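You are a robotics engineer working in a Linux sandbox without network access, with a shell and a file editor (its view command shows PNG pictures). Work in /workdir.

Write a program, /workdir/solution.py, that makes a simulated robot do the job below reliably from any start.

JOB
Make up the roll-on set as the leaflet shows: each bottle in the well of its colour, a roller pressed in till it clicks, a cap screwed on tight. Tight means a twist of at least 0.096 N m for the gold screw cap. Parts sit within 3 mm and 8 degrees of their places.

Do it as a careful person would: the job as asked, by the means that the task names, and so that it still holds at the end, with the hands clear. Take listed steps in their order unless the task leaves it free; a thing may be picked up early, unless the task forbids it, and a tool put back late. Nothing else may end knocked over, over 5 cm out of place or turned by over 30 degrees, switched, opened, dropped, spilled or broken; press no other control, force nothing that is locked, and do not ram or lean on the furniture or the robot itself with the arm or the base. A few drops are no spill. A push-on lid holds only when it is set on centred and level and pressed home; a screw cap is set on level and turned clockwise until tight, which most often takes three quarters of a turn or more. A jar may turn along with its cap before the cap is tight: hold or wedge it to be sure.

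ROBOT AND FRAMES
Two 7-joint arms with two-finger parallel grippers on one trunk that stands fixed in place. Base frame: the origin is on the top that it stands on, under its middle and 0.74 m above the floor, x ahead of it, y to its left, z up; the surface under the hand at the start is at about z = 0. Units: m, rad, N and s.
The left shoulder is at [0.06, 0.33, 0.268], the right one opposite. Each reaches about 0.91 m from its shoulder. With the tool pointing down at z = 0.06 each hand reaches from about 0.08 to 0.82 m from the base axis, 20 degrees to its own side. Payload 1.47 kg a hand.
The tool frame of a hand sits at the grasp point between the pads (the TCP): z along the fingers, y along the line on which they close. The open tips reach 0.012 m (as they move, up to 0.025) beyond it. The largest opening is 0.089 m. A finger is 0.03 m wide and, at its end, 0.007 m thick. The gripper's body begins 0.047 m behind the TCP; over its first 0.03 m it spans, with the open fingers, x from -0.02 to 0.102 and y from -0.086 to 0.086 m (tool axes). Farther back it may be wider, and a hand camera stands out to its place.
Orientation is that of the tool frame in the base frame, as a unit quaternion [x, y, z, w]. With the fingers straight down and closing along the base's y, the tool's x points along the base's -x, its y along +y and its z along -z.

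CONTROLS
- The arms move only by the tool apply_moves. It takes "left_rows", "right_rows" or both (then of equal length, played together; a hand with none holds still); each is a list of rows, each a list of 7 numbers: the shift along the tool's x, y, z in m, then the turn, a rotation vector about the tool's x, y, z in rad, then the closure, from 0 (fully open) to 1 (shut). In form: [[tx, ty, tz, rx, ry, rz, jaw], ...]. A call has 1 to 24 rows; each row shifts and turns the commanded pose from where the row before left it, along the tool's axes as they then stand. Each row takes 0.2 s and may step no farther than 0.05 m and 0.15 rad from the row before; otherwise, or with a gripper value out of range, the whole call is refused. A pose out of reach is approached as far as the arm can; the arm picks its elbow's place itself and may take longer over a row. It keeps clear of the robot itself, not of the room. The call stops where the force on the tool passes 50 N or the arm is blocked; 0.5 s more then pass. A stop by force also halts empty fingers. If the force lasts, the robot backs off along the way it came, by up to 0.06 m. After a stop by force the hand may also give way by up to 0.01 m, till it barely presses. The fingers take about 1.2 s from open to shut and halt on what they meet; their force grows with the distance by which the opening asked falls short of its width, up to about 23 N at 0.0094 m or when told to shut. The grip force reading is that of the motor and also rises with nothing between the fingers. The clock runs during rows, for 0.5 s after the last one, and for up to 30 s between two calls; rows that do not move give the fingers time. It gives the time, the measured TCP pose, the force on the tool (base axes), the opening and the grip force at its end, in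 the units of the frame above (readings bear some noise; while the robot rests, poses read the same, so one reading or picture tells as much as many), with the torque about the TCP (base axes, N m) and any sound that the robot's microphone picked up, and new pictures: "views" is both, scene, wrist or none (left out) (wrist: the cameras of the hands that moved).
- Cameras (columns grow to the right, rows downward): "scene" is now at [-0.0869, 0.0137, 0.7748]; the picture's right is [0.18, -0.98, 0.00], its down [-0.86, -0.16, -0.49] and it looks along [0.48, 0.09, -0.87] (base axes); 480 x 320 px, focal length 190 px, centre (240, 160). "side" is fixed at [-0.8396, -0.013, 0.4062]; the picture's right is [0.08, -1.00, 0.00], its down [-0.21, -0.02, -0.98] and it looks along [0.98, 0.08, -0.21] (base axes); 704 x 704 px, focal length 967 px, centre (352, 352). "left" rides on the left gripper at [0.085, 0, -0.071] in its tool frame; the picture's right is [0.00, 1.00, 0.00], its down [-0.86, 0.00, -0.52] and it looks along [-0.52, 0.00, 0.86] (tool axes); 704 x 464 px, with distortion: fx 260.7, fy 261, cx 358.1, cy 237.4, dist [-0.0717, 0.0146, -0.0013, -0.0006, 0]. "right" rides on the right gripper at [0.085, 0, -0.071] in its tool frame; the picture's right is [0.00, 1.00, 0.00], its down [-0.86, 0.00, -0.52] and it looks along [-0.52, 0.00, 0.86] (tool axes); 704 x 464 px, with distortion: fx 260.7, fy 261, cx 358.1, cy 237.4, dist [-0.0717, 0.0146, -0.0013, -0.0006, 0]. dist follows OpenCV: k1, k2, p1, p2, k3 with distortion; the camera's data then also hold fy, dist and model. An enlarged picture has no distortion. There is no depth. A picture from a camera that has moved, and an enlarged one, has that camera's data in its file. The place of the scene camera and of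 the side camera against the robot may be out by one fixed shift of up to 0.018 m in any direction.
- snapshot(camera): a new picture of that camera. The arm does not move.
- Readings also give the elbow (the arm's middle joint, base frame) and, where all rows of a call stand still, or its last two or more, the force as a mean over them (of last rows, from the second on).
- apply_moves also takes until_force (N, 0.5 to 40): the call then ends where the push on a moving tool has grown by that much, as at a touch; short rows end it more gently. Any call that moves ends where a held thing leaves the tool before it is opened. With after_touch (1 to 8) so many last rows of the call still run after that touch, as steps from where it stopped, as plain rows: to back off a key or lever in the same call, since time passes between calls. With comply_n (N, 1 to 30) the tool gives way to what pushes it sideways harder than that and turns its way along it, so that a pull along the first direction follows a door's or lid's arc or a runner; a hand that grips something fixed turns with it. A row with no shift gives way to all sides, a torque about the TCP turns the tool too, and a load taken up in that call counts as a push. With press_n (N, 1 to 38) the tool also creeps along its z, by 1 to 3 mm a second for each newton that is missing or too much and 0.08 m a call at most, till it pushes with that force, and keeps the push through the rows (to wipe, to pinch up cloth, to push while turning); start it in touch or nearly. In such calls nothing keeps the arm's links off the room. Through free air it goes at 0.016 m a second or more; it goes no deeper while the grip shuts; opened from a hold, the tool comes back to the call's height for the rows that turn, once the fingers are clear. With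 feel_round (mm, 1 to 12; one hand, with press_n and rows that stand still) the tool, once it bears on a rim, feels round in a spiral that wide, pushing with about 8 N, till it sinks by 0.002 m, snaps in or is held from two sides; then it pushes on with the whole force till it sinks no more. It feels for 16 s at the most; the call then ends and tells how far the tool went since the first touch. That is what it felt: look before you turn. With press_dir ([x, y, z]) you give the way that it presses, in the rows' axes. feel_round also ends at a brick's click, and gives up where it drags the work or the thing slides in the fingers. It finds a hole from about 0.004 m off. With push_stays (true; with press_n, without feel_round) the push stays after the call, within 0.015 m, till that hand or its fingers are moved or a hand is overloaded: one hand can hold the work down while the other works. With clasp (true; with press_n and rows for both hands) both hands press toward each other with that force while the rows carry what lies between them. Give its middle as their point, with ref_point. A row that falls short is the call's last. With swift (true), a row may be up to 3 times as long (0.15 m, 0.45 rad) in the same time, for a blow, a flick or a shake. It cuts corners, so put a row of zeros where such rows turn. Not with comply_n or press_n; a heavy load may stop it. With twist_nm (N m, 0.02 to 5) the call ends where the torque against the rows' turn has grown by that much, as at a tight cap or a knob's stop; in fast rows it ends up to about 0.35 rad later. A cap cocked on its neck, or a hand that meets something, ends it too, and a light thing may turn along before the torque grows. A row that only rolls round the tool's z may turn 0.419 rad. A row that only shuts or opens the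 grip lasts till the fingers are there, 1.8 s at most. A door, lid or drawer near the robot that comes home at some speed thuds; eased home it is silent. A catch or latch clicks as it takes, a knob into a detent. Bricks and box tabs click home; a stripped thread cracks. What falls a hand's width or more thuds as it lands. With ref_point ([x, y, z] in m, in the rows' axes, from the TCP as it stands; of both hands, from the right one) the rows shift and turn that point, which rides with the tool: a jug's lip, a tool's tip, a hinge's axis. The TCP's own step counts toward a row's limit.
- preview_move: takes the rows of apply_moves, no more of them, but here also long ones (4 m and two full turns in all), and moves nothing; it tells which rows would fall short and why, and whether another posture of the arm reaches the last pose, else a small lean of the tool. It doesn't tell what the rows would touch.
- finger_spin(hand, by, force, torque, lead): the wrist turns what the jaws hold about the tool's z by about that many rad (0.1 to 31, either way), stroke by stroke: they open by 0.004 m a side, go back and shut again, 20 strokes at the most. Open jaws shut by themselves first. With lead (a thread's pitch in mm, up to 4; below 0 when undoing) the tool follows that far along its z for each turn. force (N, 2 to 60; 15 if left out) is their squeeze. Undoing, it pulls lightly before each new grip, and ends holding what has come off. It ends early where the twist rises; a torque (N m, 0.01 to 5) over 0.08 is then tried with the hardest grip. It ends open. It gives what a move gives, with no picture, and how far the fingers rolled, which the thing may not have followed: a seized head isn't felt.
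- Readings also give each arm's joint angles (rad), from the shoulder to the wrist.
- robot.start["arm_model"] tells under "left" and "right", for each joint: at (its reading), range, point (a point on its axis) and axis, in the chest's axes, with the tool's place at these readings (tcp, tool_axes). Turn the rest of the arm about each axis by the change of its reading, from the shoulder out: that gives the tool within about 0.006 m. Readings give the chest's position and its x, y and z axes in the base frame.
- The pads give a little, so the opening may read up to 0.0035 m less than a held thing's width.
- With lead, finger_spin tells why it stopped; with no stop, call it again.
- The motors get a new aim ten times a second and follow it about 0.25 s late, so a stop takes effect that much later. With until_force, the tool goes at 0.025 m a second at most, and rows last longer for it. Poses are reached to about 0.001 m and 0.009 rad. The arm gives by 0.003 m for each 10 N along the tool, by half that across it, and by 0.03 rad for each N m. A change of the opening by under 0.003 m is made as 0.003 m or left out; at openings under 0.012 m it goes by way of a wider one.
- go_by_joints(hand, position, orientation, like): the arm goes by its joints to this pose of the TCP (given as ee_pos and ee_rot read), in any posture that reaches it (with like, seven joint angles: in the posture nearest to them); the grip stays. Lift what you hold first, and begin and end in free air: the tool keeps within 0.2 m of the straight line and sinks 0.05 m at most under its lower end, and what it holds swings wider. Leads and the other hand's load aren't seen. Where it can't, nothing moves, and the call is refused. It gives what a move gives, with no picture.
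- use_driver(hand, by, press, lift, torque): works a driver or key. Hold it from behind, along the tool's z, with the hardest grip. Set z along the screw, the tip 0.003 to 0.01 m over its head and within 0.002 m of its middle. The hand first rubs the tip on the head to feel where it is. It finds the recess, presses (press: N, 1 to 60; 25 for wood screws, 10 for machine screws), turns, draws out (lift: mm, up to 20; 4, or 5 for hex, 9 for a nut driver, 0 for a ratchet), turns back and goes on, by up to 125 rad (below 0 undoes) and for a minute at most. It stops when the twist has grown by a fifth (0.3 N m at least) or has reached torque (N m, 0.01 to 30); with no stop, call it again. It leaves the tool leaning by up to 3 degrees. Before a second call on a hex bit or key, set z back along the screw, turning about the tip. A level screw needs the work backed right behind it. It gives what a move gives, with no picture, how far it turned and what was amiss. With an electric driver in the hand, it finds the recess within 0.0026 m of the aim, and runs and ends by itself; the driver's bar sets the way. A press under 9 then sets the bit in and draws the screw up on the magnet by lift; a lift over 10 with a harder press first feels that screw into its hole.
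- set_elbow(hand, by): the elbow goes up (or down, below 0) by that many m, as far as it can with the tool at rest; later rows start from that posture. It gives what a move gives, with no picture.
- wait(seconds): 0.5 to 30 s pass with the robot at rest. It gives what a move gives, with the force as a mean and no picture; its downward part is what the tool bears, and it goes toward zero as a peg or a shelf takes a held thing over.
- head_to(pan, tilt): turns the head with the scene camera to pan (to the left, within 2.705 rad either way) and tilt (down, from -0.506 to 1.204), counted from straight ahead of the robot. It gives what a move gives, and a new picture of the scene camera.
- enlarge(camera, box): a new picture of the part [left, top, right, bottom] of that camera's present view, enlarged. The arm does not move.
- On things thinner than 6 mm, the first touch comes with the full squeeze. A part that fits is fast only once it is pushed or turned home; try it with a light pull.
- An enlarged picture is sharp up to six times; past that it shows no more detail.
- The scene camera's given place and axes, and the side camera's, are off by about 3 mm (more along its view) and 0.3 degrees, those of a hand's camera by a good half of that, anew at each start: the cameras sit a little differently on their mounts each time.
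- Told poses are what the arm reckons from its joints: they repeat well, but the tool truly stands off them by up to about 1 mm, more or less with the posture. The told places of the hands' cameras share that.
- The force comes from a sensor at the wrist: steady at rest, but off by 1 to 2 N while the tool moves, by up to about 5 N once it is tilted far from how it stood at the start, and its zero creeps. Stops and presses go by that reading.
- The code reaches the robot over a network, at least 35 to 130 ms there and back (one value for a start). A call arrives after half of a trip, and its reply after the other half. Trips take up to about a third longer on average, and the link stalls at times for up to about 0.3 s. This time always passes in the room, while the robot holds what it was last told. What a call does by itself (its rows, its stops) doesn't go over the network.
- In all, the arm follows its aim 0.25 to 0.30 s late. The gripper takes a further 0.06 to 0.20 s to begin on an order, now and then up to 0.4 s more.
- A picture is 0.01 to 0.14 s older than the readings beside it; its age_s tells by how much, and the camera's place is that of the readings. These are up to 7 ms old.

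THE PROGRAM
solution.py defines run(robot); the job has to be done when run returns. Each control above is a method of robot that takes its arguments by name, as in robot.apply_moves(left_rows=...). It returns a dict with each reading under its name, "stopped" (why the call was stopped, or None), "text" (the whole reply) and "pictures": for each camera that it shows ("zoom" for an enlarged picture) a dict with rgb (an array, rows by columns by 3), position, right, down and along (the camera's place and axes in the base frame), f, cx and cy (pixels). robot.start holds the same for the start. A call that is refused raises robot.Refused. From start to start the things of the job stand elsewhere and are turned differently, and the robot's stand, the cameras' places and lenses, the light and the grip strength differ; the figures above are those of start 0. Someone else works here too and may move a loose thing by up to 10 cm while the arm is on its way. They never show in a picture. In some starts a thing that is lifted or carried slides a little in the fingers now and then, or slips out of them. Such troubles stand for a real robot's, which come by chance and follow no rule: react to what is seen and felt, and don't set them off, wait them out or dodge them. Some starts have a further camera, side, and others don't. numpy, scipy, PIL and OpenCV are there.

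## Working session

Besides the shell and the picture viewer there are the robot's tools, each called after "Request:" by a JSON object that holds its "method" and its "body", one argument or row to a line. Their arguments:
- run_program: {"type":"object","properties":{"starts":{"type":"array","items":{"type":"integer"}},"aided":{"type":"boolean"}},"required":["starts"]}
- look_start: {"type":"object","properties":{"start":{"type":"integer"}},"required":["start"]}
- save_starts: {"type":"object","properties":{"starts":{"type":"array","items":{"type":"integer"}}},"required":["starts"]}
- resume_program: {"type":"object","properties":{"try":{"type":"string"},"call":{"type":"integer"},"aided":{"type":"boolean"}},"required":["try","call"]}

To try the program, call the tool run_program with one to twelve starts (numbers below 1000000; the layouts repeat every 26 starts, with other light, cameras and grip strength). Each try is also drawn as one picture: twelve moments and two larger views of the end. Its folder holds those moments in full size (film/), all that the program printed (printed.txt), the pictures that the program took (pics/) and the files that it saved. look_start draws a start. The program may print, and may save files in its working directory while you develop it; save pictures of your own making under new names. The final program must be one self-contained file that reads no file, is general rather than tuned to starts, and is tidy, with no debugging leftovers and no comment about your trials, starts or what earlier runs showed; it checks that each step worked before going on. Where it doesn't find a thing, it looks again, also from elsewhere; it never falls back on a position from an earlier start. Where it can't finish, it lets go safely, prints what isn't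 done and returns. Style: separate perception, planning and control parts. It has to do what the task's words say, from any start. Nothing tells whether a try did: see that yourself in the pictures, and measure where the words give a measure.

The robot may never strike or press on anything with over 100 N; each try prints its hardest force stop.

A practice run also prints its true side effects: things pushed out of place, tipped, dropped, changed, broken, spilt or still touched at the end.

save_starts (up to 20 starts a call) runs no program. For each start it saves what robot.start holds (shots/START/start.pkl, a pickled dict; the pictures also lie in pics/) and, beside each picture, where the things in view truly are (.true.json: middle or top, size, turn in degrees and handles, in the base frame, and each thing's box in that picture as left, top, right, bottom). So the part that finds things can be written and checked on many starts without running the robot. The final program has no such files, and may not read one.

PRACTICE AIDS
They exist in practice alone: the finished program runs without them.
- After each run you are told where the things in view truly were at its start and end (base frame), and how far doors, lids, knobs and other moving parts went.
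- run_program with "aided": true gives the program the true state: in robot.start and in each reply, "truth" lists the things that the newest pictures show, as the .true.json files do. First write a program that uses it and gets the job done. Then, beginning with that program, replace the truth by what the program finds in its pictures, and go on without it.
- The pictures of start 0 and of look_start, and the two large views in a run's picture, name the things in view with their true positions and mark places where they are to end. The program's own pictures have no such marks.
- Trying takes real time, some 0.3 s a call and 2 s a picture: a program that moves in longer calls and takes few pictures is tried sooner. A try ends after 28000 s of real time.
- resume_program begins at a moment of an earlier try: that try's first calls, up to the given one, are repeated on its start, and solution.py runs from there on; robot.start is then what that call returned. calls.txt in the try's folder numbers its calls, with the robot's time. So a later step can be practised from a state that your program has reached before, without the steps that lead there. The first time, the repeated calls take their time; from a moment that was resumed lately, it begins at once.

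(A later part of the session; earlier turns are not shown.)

```bash
cd /workdir; ls; ls dev dev/src; wc -l dev/src/*; cat dev/src/10_geometry.py dev/src/20_models.py
```

```text
dev
layouts.txt
pics
runs
shots
solution.py
start0
dev:
build.sh
data.py
e1.py
e2.py
e3.py
e4.py
fits.pkl
g1.py
kin0.py
m1.png
m2.png
mont.py
shapefit.py
sol.py
src
t1.py
t10.py
t11.py
t12.py
t13.py
t14.py
t15.py
t16.py
t2.py
t3.py
t4.py
t5.py
t6.py
t7.py
t8.py
t9.py
vtools.py
xlib.py

dev/src:
10_geometry.py
20_models.py
30_view.py
32_find.py
34_parts.py
40_arm.py
60_control.py
  144 dev/src/10_geometry.py
   87 dev/src/20_models.py
  200 dev/src/30_view.py
   66 dev/src/32_find.py
   61 dev/src/34_parts.py
  256 dev/src/40_arm.py
   86 dev/src/60_control.py
  900 total
"""Make up the roll-on set: bottles into their wells, rollers pressed in, caps screwed tight.

The file has five parts:
  GEOMETRY    poses, convex solids and the shapes of the things
  PERCEPTION  finding things in pictures by colour and outline
  PLANNING    arm kinematics, clearances, paths, grasps and hand-to-hand passes
  CONTROL     the robot's calls
  JOB         the leaflet's steps, each with its checks and its ways to recover

Lengths are in metres; poses are 4 x 4 matrices in the base frame.
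"""
import itertools
from dataclasses import dataclass, field

import cv2
import numpy as np
from scipy.spatial import ConvexHull
from scipy.spatial.transform import Rotation

# ======================================================================================
# GEOMETRY
# ======================================================================================

MM = 1e-3
DEG = np.pi / 180
X, Y, Z = np.eye(3)


def norm(v):
    return np.linalg.norm(v, axis=-1)


def unit(v):
    v = np.asarray(v, float)
    return v / np.maximum(norm(v), 1e-12)[..., None]


def pose(position=(0, 0, 0), rotation=np.eye(3)):
    matrix = np.eye(4)
    matrix[:3, :3], matrix[:3, 3] = rotation, position
    return matrix


def turn(axis, angle):
    return Rotation.from_rotvec(np.multiply(axis, angle)).as_matrix()


def frame(z, toward_x):
    """The rotation with this z axis whose x axis points as near to `toward_x` as it can."""
    z = unit(z)
    x = unit(toward_x - z * np.dot(toward_x, z))
    return np.column_stack([x, np.cross(z, x), z])


def heading(angle):
    return np.array([np.cos(angle), np.sin(angle), 0.0])


def inverse(matrix):
    return pose(-matrix[:3, :3].T @ matrix[:3, 3], matrix[:3, :3].T)


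def to_world(matrix, points):
    return np.asarray(points) @ matrix[:3, :3].T + matrix[:3, 3]


def to_local(matrix, points):
    return (np.asarray(points) - matrix[:3, 3]) @ matrix[:3, :3]


def shifted(matrix, offset):
    return pose(matrix[:3, 3] + offset, matrix[:3, :3])


def angle_between(a, b):
    return np.arccos(np.clip(np.dot(unit(a), unit(b)), -1, 1))


def rotation_between(a, b):
    """The rotation vector, in the axes of pose `a`, that turns it like pose `b`."""
    return Rotation.from_matrix(a[:3, :3].T @ b[:3, :3]).as_rotvec()


def between(a, b, share):
    position = a[:3, 3] + share * (b[:3, 3] - a[:3, 3])
    return pose(position, a[:3, :3] @ turn(rotation_between(a, b), share))


class Solid:
    """A rigid shape: a union of convex pieces, each given by its corner points."""

    def __init__(self, *pieces):
        hulls = [ConvexHull(piece) for piece in pieces]
        self.pieces = [hull.points[hull.vertices] for hull in hulls]
        self.planes = [np.unique(hull.equations.round(6), axis=0) for hull in hulls]
        self.corners = np.vstack(self.pieces)
        self.low, self.high = self.corners.min(0), self.corners.max(0)

    def distance(self, points):
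        """Signed distance of points from the solid; far out, that from its bounding box."""
        beyond = np.maximum(self.low - points, points - self.high)
        distance = norm(np.maximum(beyond, 0)) + np.minimum(beyond.max(-1), 0)
        near = distance < 0.4 * (self.high - self.low).max()
        if near.any() and (len(self.planes) > 1 or len(self.planes[0]) > 6):
            by_piece = [(points[near] @ p[:, :3].T + p[:, 3]).max(-1) for p in self.planes]
            distance[near] = np.maximum(distance[near], np.min(by_piece, axis=0))
        return distance


@dataclass(eq=False)
class Body:
    """A solid at a pose."""
    name: str
    solid: Solid
    pose: np.ndarray

    @property
    def centre(self):
        return self.pose[:3, 3]

    @property
    def axis(self):
        return self.pose[:3, 2]

    def distance(self, points):
        return self.solid.distance(to_local(self.pose, points))


def block(x, y, z):
    """Corners of a box that spans these ranges, given in mm."""
    return np.array(list(itertools.product(x, y, z)), float) * MM


def lathe(*profile, sides=32):
    """Corners of a body turned about z from (radius, height) pairs, given in mm."""
    angles = np.arange(sides) * 2 * np.pi / sides
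    return np.array([(r * np.cos(a), r * np.sin(a), z) for r, z in profile for a in angles]) * MM


def square(*profile):
    """Corners of a square body from (half width, height) pairs, given in mm."""
    return np.vstack([block((-h, h), (-h, h), (z,)) for h, z in profile])


# --- The parts. Each has its origin at its middle and its z axis toward its top. ---

BOTTLE = Solid(square((14, -33), (14, 19.5), (11, 22.5)), lathe((8.8, 22), (8.8, 32.5), (8.3, 33)))
ROLLER_SHELL = Solid(lathe((4.6, -12), (5.5, -10.5), (5.5, -3)), lathe((9, -3), (9, -1.5)),
                     lathe((7, -1.5), (7, 7.5), (6, 8.5)))
ROLLER = Solid(*ROLLER_SHELL.pieces, lathe(*[(5 * np.cos(a), 7 + 5 * np.sin(a)) for a in np.linspace(0.3, 1.5, 5)]))
CAP = Solid(lathe((12.5, -16), (13, -15.5), (13, 15), (12, 16)))


@dataclass(frozen=True, eq=False)
class Kind:
    """A kind of part. `shell` is what shows its colour; `rests` are the tilts at which it can lie or stand."""
    name: str
    solid: Solid
    shell: Solid
    rests: tuple
    round: bool


BOTTLES = Kind("bottle", BOTTLE, BOTTLE, (0, 90 * DEG), round=False)
ROLLERS = Kind("roller", ROLLER, ROLLER_SHELL, (0, 100.5 * DEG, 180 * DEG), round=True)
CAPS = Kind("cap", CAP, CAP, (0, 90 * DEG, 180 * DEG), round=True)
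OIL_COLOURS = ("red", "green", "blue", "purple")
KIND_OF_COLOUR = {**dict.fromkeys(OIL_COLOURS, BOTTLES), "pale": ROLLERS, "gold": CAPS}


class Part(Body):
    """A loose part; its colour tells its kind."""

    def __init__(self, colour, at):
        self.colour, self.kind = colour, KIND_OF_COLOUR[colour]
        super().__init__(f"{colour} {self.kind.name}", self.kind.solid, at)


# --- The board, in its own frame: origin on the table, x along the wells, y to the front. ---

BOARD_TOP = 0.009
STAND_TOP = 0.039
WELL_PITCH = 0.064
WELL_FLOOR = 0.015
WELL_OFFSETS = WELL_PITCH * np.array([-1.5, -0.5, 0.5, 1.5])
WELL_FRAME = Solid(square((22.75, -0.05), (22.75, 0.05)))
FURNITURE = {
    "table": Solid(block((-600, 605), (-400, 445), (-100, 0))),
    "board": Solid(block((-360, 360), (-75, 75), (-20, 9))),
    "stand": Solid(block((-135, 135), (-38, 38), (0, 39))),
    "near rack": Solid(block((-270, -170), (23, 57), (0, 21))),
    "far rack": Solid(block((170, 270), (23, 57), (0, 21))),
    "back wall": Solid(block((-2000, 2000), (-600, -400), (-100, 2000))),
    "end wall": Solid(block((602, 800), (-2000, 2000), (-100, 2000))),
}

# --- The leaflet on its easel: origin at the middle of its foot, y to the front. ---

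LEAFLET_FOOT = Solid(np.vstack([block((-210, 210), (0,), (0, 2)), block((-210, 210), (-57,), (100,))]))
LEAFLET = Solid(np.vstack([block((-210, 210), (0, -193), (0, 2)), block((-210, 210), (-152,), (265,))]))

# --- The robot's own fixed parts; the mast turns with the head. ---

MAST = Solid(lathe((50, 0), (50, 47), (43, 90), sides=12), block((-100, 70), (-31, 31), (88, 118)),
             np.vstack([block((-19, 19), (-19, 19), (110,)), block((-145, -100), (-22, 22), (760,))]))
ARM_FOOT = Solid(lathe((65, 0), (65, 10), sides=12), lathe((50, 0), (50, 160), (62, 230), (62, 330), sides=12))

# --- The gripper, in the tool frame. ---

FULL_OPENING = 0.0888
FINGER_HALF_WIDTH = 0.015
CAMERA_MOUNT = pose((0.085, 0, -0.071), frame([-0.5177, 0, 0.8556], Y))


def tip_reach(opening):
    """How far the fingertips stand beyond the TCP: the fingers swing on links."""
    return np.sqrt(0.0535 ** 2 - ((opening - 0.0179) / 2) ** 2) - 0.028


def finger_plate(inner, outer, half_width, end):
    """Corners of a finger's plate with its rounded end, in mm from the pad's face and from the tip."""
    arc = [(half_width - 3.4 * (1 - np.cos(a)), end - 3.4 * (1 - np.sin(a))) for a in np.linspace(0, np.pi / 2, 5)]
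    return np.array([(side * x, y, z) for x, z in arc + [(half_width, -36)] for side in (-1, 1) for y in (inner, outer)]) * MM


def fingers(opening):
    """The two fingers at this opening: pad, plate and backing bar of each."""
    one = [finger_plate(0.3, 2.5, 14.55, -1.6), finger_plate(2.5, 7.55, 15, 0), block((-7, 7), (7.55, 14.5), (-45, -9.2))]
    return Solid(*[(piece + (0, opening / 2, tip_reach(opening))) * (1, side, 1) for side in (-1, 1) for piece in one])
```

```bash
cd /workdir; cat dev/src/30_view.py dev/src/32_find.py dev/src/34_parts.py
```

```text
# ======================================================================================
# PERCEPTION
# ======================================================================================

# A pixel has a colour where all of its margins are positive. After white balance, warm is
# log(red / green), yellow is log(green / blue), and light is log(green / the picture's usual green).
COLOUR_MARGINS = {
    "red": lambda warm, yellow, light: (warm - 0.58, 0.55 * warm - yellow + 0.05, yellow + 0.25, light + warm + 0.6),
    "green": lambda warm, yellow, light: (-warm - 0.22, yellow - 0.05, light + 1.4),
    "blue": lambda warm, yellow, light: (-yellow - 0.3, -warm + 0.02, light - yellow + 0.9),
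    "purple": lambda warm, yellow, light: (-yellow - 0.25, warm - 0.1, light - yellow + 0.9),
    "gold": lambda warm, yellow, light: (yellow - 1.3 * warm - 0.2, warm + 0.12, light + 0.2 + yellow),
    "pale": lambda warm, yellow, light: (0.105 - warm, warm + 0.12, 0.19 - np.abs(yellow), light + 0.2),
    "black": lambda warm, yellow, light: (-0.35 - light - 1.5 * warm,),
}


@dataclass
class Camera:
    """What is known of a hand's camera: the colour of white in it, and how far it sits off its told place."""
    white: np.ndarray = field(default_factory=lambda: np.array([189.0, 170.0, 148.0]))
    offset: np.ndarray = field(default_factory=lambda: np.zeros(3))


class View:
    """A picture without lens distortion, with the place it was taken from."""

    def __init__(self, picture, camera):
        self.f, self.middle = picture["f"], np.array([picture["cx"], picture["cy"]]) - 0.5
        self.rgb = np.ascontiguousarray(picture["rgb"])
        if picture.get("dist") is not None:
            told, plain = (np.array([[self.f, 0, self.middle[0]], [0, fy, self.middle[1]], [0, 0, 1]])
                           for fy in (picture["fy"], self.f))
            self.rgb = cv2.undistort(self.rgb, told, np.array(picture["dist"], float), None, plain)
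        axes = Rotation.from_matrix(np.column_stack([picture["right"], picture["down"], picture["along"]]))
        self.tool = pose(picture["position"], axes.as_matrix()) @ inverse(CAMERA_MOUNT)
        self.pose = self.tool @ shifted(CAMERA_MOUNT, camera.offset)
        self.white, self.size, self.masks = camera.white, np.array(self.rgb.shape[1::-1]), {}

    @property
    def eye(self):
        return self.pose[:3, 3]

    def project(self, points):
        local = to_local(self.pose, points)
        return self.middle + self.f * local[..., :2] / np.maximum(local[..., 2:], 0.01)

    def pixel_size(self, point):
        return max(to_local(self.pose, point)[2], 0.01) / self.f

    def on_level(self, pixels, height):
        """Where the rays through these pixels meet a level plane."""
        rays = (np.asarray(pixels, float) - self.middle) / self.f @ self.pose[:3, :2].T + self.pose[:3, 2]
        return self.eye + rays * (height - self.eye[2]) / np.minimum(rays[..., 2:], -1e-3)

    def shows(self, pixels, border=0):
        return ((pixels >= border) & (pixels <= self.size - 1 - border)).all(-1)

    def logs(self):
        """The logarithms of the smoothed, white-balanced picture."""
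        smooth = cv2.GaussianBlur(self.rgb.astype(np.float32), (0, 0), 1.0 if self.f > 400 else 0.6)
        return np.log(smooth / self.white.astype(np.float32) + 0.012)

    def mask(self, colour):
        """The patches of a colour, with their holes filled."""
        if colour not in self.masks:
            red, green, blue = cv2.split(self.logs())
            wood = (red - green)[::4, ::4] > 0.12
            usual = np.median(green[::4, ::4][wood]) if wood.mean() > 0.05 else -0.8
            margins = COLOUR_MARGINS[colour](red - green, green - blue, green - usual)
            mask = (np.min(margins, axis=0) > 0).astype(np.uint8)
            if self.f > 400:
                mask = cv2.morphologyEx(cv2.medianBlur(mask, 3), cv2.MORPH_CLOSE, np.ones((3, 3)))
            patches = cv2.findContours(mask, cv2.RETR_EXTERNAL, cv2.CHAIN_APPROX_SIMPLE)[0]
            filled = [patch for patch in patches if colour != "pale" or cv2.contourArea(patch) < 0.1 * mask.size]
            self.masks[colour] = cv2.drawContours(mask, filled, -1, 255, cv2.FILLED) | mask * 255
        return self.masks[colour]

    def covered(self, bodies, margin=0):
        """The pixels that these bodies cover, widened by a margin in pixels."""
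        mask = np.zeros(self.rgb.shape[:2], np.uint8)
        for body in bodies:
            for piece in body.solid.pieces:
                points = to_world(body.pose, piece)
                if to_local(self.pose, points)[:, 2].max() > 0.01:
                    cv2.fillConvexPoly(mask, cv2.convexHull(self.project(points).round().astype(np.int32)), 1)
        return cv2.dilate(mask, np.ones((2 * margin + 1,) * 2)) > 0


def sample(image, pixels):
    return cv2.remap(image, pixels.astype(np.float32), None, cv2.INTER_LINEAR, borderMode=cv2.BORDER_REPLICATE)


def outline(view, solid, at, count=70):
    """Points on a solid's outline in a view, with their pixels and outward normals."""
    polygons = []
    for piece in solid.pieces:
        points = to_world(at, piece)
        pixels = view.project(points)
        ring = cv2.convexHull(pixels.astype(np.float32), returnPoints=False)[:, 0]
        ring = np.append(ring, ring[0])
        edges = np.diff(pixels[ring], axis=0)
        lengths = np.maximum(norm(edges), 1e-9)
        polygons.append((points[ring], pixels[ring[:-1]], edges[:, ::-1] * (1, -1) / lengths[:, None], lengths))
    spacing = max(polygon[3].sum() for polygon in polygons) / count
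    found = []
    for i, (corners, _, normals, lengths) in enumerate(polygons):
        ends = np.cumsum(lengths)
        along = np.arange(spacing / 2, ends[-1], spacing)
        edge = np.searchsorted(ends, along)
        points = corners[edge + 1] + ((ends[edge] - along) / lengths[edge])[:, None] * (corners[edge] - corners[edge + 1])
        pixels, outside = view.project(points), np.ones(len(points), bool)
        for _, starts, others, _ in polygons[:i] + polygons[i + 1:]:
            outside &= (pixels @ others.T - (starts * others).sum(1)).max(1) > 0.1 * spacing
        found.append((points[outside], pixels[outside], normals[edge[outside]]))
    return [np.vstack(column) for column in zip(*found)]


def nearest_edges(mask, pixels, normals, reach):
    """Along each normal, how far out the mask ends, and how cleanly; `reach` is in pixels."""
    steps, width = 10, 3
    spacing = max(reach / steps, 0.5)
    offsets = (np.arange(-steps - width, steps + width) + 0.5) * spacing
    profiles = sample(mask, pixels[:, None] + offsets[:, None] * normals[:, None]) / 255
    sums = np.hstack([np.zeros((len(pixels), 1)), np.cumsum(profiles, axis=1)])
    inside, outside = sums[:, width:-width] - sums[:, :-2 * width], sums[:, 2 * width:] - sums[:, width:-width]
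    places = np.arange(-steps, steps + 1)
    best = np.argmax((inside - outside) * np.exp(-0.5 * (places / steps) ** 2), axis=1)
    inside, outside = (side[np.arange(len(pixels)), best] for side in (inside, outside))
    return (places[best] + inside + outside - width) * spacing, np.maximum(inside - outside, 0) / width


@dataclass
class Fit:
    """A fitted pose, and in each view the share of its outline that lies on edges of the mask."""
    pose: np.ndarray
    shares: list

    @property
    def share(self):
        return float(np.mean(self.shares))


def fit(sightings, guess, spread, reaches, axes=np.eye(3)):
    """Move a pose until outlines match the masks.

    Each sighting is (view, colour, solid). `spread` is how far the pose may be from the guess, as
    three shifts and three turns along `axes`; `reaches` is how far each round looks for edges.
    Each view may be off sideways as a whole, the more the farther away it is.
    """
    at, slips = guess, np.zeros((len(sightings), 2))
    slack = [0.15 * MM + 0.003 * abs(norm(view.eye - guess[:3, 3]) - 0.12) for view, _, _ in sightings]
    stiffness = np.r_[spread, np.repeat(slack, 2)] ** -2.0
    for reach in reaches:
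        strain = np.r_[(at[:3, 3] - guess[:3, 3]) @ axes, guess[:3, :3] @ rotation_between(guess, at) @ axes, slips.ravel()]
        matrix, pull, shares = np.diag(stiffness), -stiffness * strain, []
        for i, (view, colour, solid) in enumerate(sightings):
            size = view.pixel_size(at[:3, 3])
            points, pixels, normals = outline(view, solid, at)
            pixels = pixels + slips[i] / size
            misses, clarity = nearest_edges(view.mask(colour), pixels, normals, reach / size)
            misses = misses * size
            tolerance = max(0.35 * reach, 0.8 * size)
            weights = view.shows(pixels, 2) * clarity ** 2 / (1 + (misses / tolerance) ** 2) ** 2
            shares.append(weights.mean())
            across = np.column_stack([normals, -(normals * (pixels - view.middle)).sum(1) / view.f]) @ view.pose[:3, :3].T
            slopes = np.zeros((len(points), len(stiffness)))
            slopes[:, :6] = np.hstack([across @ axes, np.cross(points - at[:3, 3], across) @ axes])
            slopes[:, 6 + 2 * i:8 + 2 * i] = normals
            weights = weights * 12 / len(points) / (0.1 * reach + 0.3 * size) ** 2
            matrix += slopes.T * weights @ slopes
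            pull += slopes.T * weights @ misses
        step = np.linalg.solve(matrix, pull)
        at = pose(at[:3, 3] + axes @ step[:3], turn(axes @ step[3:6], 1) @ at[:3, :3])
        slips += step[6:].reshape(-1, 2)
    return Fit(at, shares)


def spread(shift, turning):
    """How far a pose may move: three shifts in mm and three turns in degrees."""
    return np.r_[np.broadcast_to(shift, 3) * MM, np.broadcast_to(turning, 3) * DEG]


ROUGH = np.array([12, 10, 7, 5, 3]) * MM
FINE = np.array([5, 3, 2, 1.5, 1.2, 1.2]) * MM


def patches(view, colour, hidden=None):
    """The middle pixel and the area in pixels of each patch of a colour."""
    mask = view.mask(colour) if hidden is None else view.mask(colour) * ~hidden
    _, _, stats, middles = cv2.connectedComponentsWithStats(mask)
    return list(zip(middles[1:], stats[1:, cv2.CC_STAT_AREA]))


def facing_area(view, point, pixels):
    """The area, square to the line of sight at a point, that so many pixels cover."""
    local = to_local(view.pose, point)
    return pixels * (local[2] / view.f) ** 2 * local[2] / norm(local)


def well_frame(offset):
    return Solid(WELL_FRAME.corners + (offset, 0, 0))


def find_stand(view):
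    """The board's pose and each colour's offset along it, from the row of four coloured well frames."""
    spots = []
    for colour in OIL_COLOURS:
        found = [(view.on_level(middle, STAND_TOP), area) for middle, area in patches(view, colour) if area > 20]
        sized = [(facing_area(view, point, area), point) for point, area in found]
        sized = sorted((pair for pair in sized if 0.0006 < pair[0] < 0.003), key=lambda pair: -pair[0])
        spots.append([point for _, point in sized[:5]])
    best, least = None, 0.006
    for row in itertools.product(*spots):
        row = np.array(row)
        middle = row.mean(0)
        along = np.linalg.svd(row - middle)[2][0]
        along = along if np.cross(Z, along) @ middle < 0 else -along
        offsets = WELL_OFFSETS[np.argsort(np.argsort(row @ along))]
        miss = norm(middle + np.outer(offsets, along) - row).max()
        if miss < least:
            best, least = (pose(middle * (1, 1, 0), frame(Z, along)), dict(zip(OIL_COLOURS, offsets))), miss
    return best


def refine_stand(views, board, wells):
    sightings = [(view, colour, well_frame(offset)) for view in views for colour, offset in wells.items()]
    found = fit(sightings, shifted(board, STAND_TOP * Z), spread((30, 30, 0.01), (0.01, 0.01, 10)), np.r_[ROUGH, FINE[:2]])
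    return shifted(found.pose, -STAND_TOP * Z)


def white_of(view, board):
    """The colour of the stand's white marble in a view."""
    rim = [(u, v, STAND_TOP) for u in np.linspace(-0.13, 0.13, 60) for v in (-0.033, -0.029, 0.029, 0.033)]
    pixels = view.project(to_world(board, rim))
    colours = sample(view.rgb, pixels[view.shows(pixels)][None])[0].astype(float)
    return np.median(colours[colours.sum(1) >= np.median(colours.sum(1))], axis=0)


def find_leaflet(views, board):
    """The leaflet, from where its pale sheet ends against the wood behind the board."""
    foot = np.array([(x, 0, 0) for x in np.linspace(-0.2, 0.2, 21)])
    sides = np.array([(x, -0.57 * z, z) for x in (-0.21, 0.21) for z in np.linspace(0.01, 0.08, 6)])
    inward = np.vstack([np.tile((0, -0.004, 0.007), (len(foot), 1)), -0.008 * np.sign(sides[:, :1]) * X])
    edge = np.vstack([foot, sides])
    grid = np.array(list(itertools.product(np.arange(-0.2, 0.2, 0.008), np.arange(-0.3, -0.07, 0.006), [0])))
    best, most = None, 0
    for yaw in np.arange(-20, 21, 2) * DEG:
        scores = np.zeros(len(grid))
        for view, side in itertools.product(views, (1, -1)):
            pixels = view.project(to_world(board, grid[:, None] + (edge + side * inward) @ turn(Z, yaw).T))
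            scores += side * (sample(view.mask("pale"), pixels) * view.shows(pixels)).mean(1)
        if scores.max() > most:
            best, most = board @ pose(grid[scores.argmax()], turn(Z, yaw)), scores.max()
    if best is None:
        return None
    found = fit([(view, "pale", LEAFLET_FOOT) for view in views], best, spread((30, 30, 0.01), (0.01, 0.01, 10)), np.r_[ROUGH, FINE[:2]])
    return Body("leaflet", LEAFLET, found.pose) if max(found.shares) > 0.15 else None


def camera_offset(view, opening):
    """How far the camera sits from its told place, judged by where it shows the fingertips."""
    found = fit([(view, "black", fingers(opening))], view.tool, spread(10, 0.01), np.r_[ROUGH[2:], FINE], view.tool[:3, :3])
    return -to_local(view.tool, found.pose[:3, 3]), found.share


def spots(view, board, known):
    """The colour and pixel of each patch on the table that could be a part and is none of the known bodies."""
    hidden, found = view.covered(known, margin=2), []
    oils = cv2.dilate(np.max([view.mask(colour) for colour in OIL_COLOURS], axis=0), np.ones((5, 5))) > 0
    for colour, kind in KIND_OF_COLOUR.items():
        width, _, length = kind.solid.high - kind.solid.low
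        for middle, pixels in patches(view, colour, hidden if kind is BOTTLES else hidden | oils):
            point = view.on_level(middle, 0.02)
            on_table = FURNITURE["table"].distance(to_local(board, point[None]))[0] < 0.021
            if on_table and pixels > 20 and 0.25 < facing_area(view, point, pixels) / (width * length) < 4:
                found.append((colour, middle))
    return found


def resting_height(kind, rotation):
    return -(kind.solid.corners @ rotation[2]).min()


def resting_rotations(kind):
    """Ways in which a part can stand or lie, spaced closely enough for a fit to reach those between."""
    for tilt in kind.rests:
        if abs(np.sin(tilt)) > 0.1:
            yaws = np.arange(0, 180 if kind is CAPS else 360, 45)
        else:
            yaws = (0,) if kind.round else (0, 30, 60)
        yield from (turn(Z, yaw * DEG) @ turn(Y, tilt) for yaw in yaws)


def loose_spread(kind, shift, turning):
    """The spread of a pose along the part's own axes; a round part need not turn about its axis."""
    return spread(shift, (turning, turning, 0.01 if kind.round else turning))


def identify(colour, view, pixel, views):
    """Fit a part to a patch at a pixel of one view, using the other views that show the place."""
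    kind = KIND_OF_COLOUR[colour]
    place = view.on_level(pixel, 0.02)
    sightings = [(other, colour, kind.shell) for other in views if other.shows(other.project(place), 0.02 / other.pixel_size(place))]
    if not sightings:
        return None
    fits = []
    for rotation in resting_rotations(kind):
        guess = pose(view.on_level(pixel, resting_height(kind, rotation) + BOARD_TOP / 2), rotation)
        fits.append(fit(sightings, guess, spread((20, 20, 6), (15, 15, 40)), ROUGH))
    fits = [fit(sightings, rough.pose, loose_spread(kind, 6, 20), FINE, rough.pose[:3, :3])
            for rough in sorted(fits, key=lambda rough: -rough.share)[:4]]
    return max(fits, key=lambda found: found.share)


def mouth_evidence(view, cap):
    """How much a view speaks for the cap's open end being where its pose has it (below 0: against)."""
    toward = unit(to_local(cap, view.eye))
    end, angles = np.sign(toward[2]), np.linspace(0, 2 * np.pi, 40, endpoint=False)
    rings = np.array([[(r * np.cos(a), r * np.sin(a), end * CAP.high[2]) for a in angles] for r in (8 * MM, 11 * MM)])
    pixels = view.project(to_world(cap, rings))
    inner, rim = sample(view.logs(), pixels)
    if not view.shows(pixels).all() or (sample(view.mask("gold"), pixels[1:]) > 0).mean() < 0.7:
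        return 0.0
    return abs(toward[2]), end, np.percentile(norm(inner - rim), 60)
```

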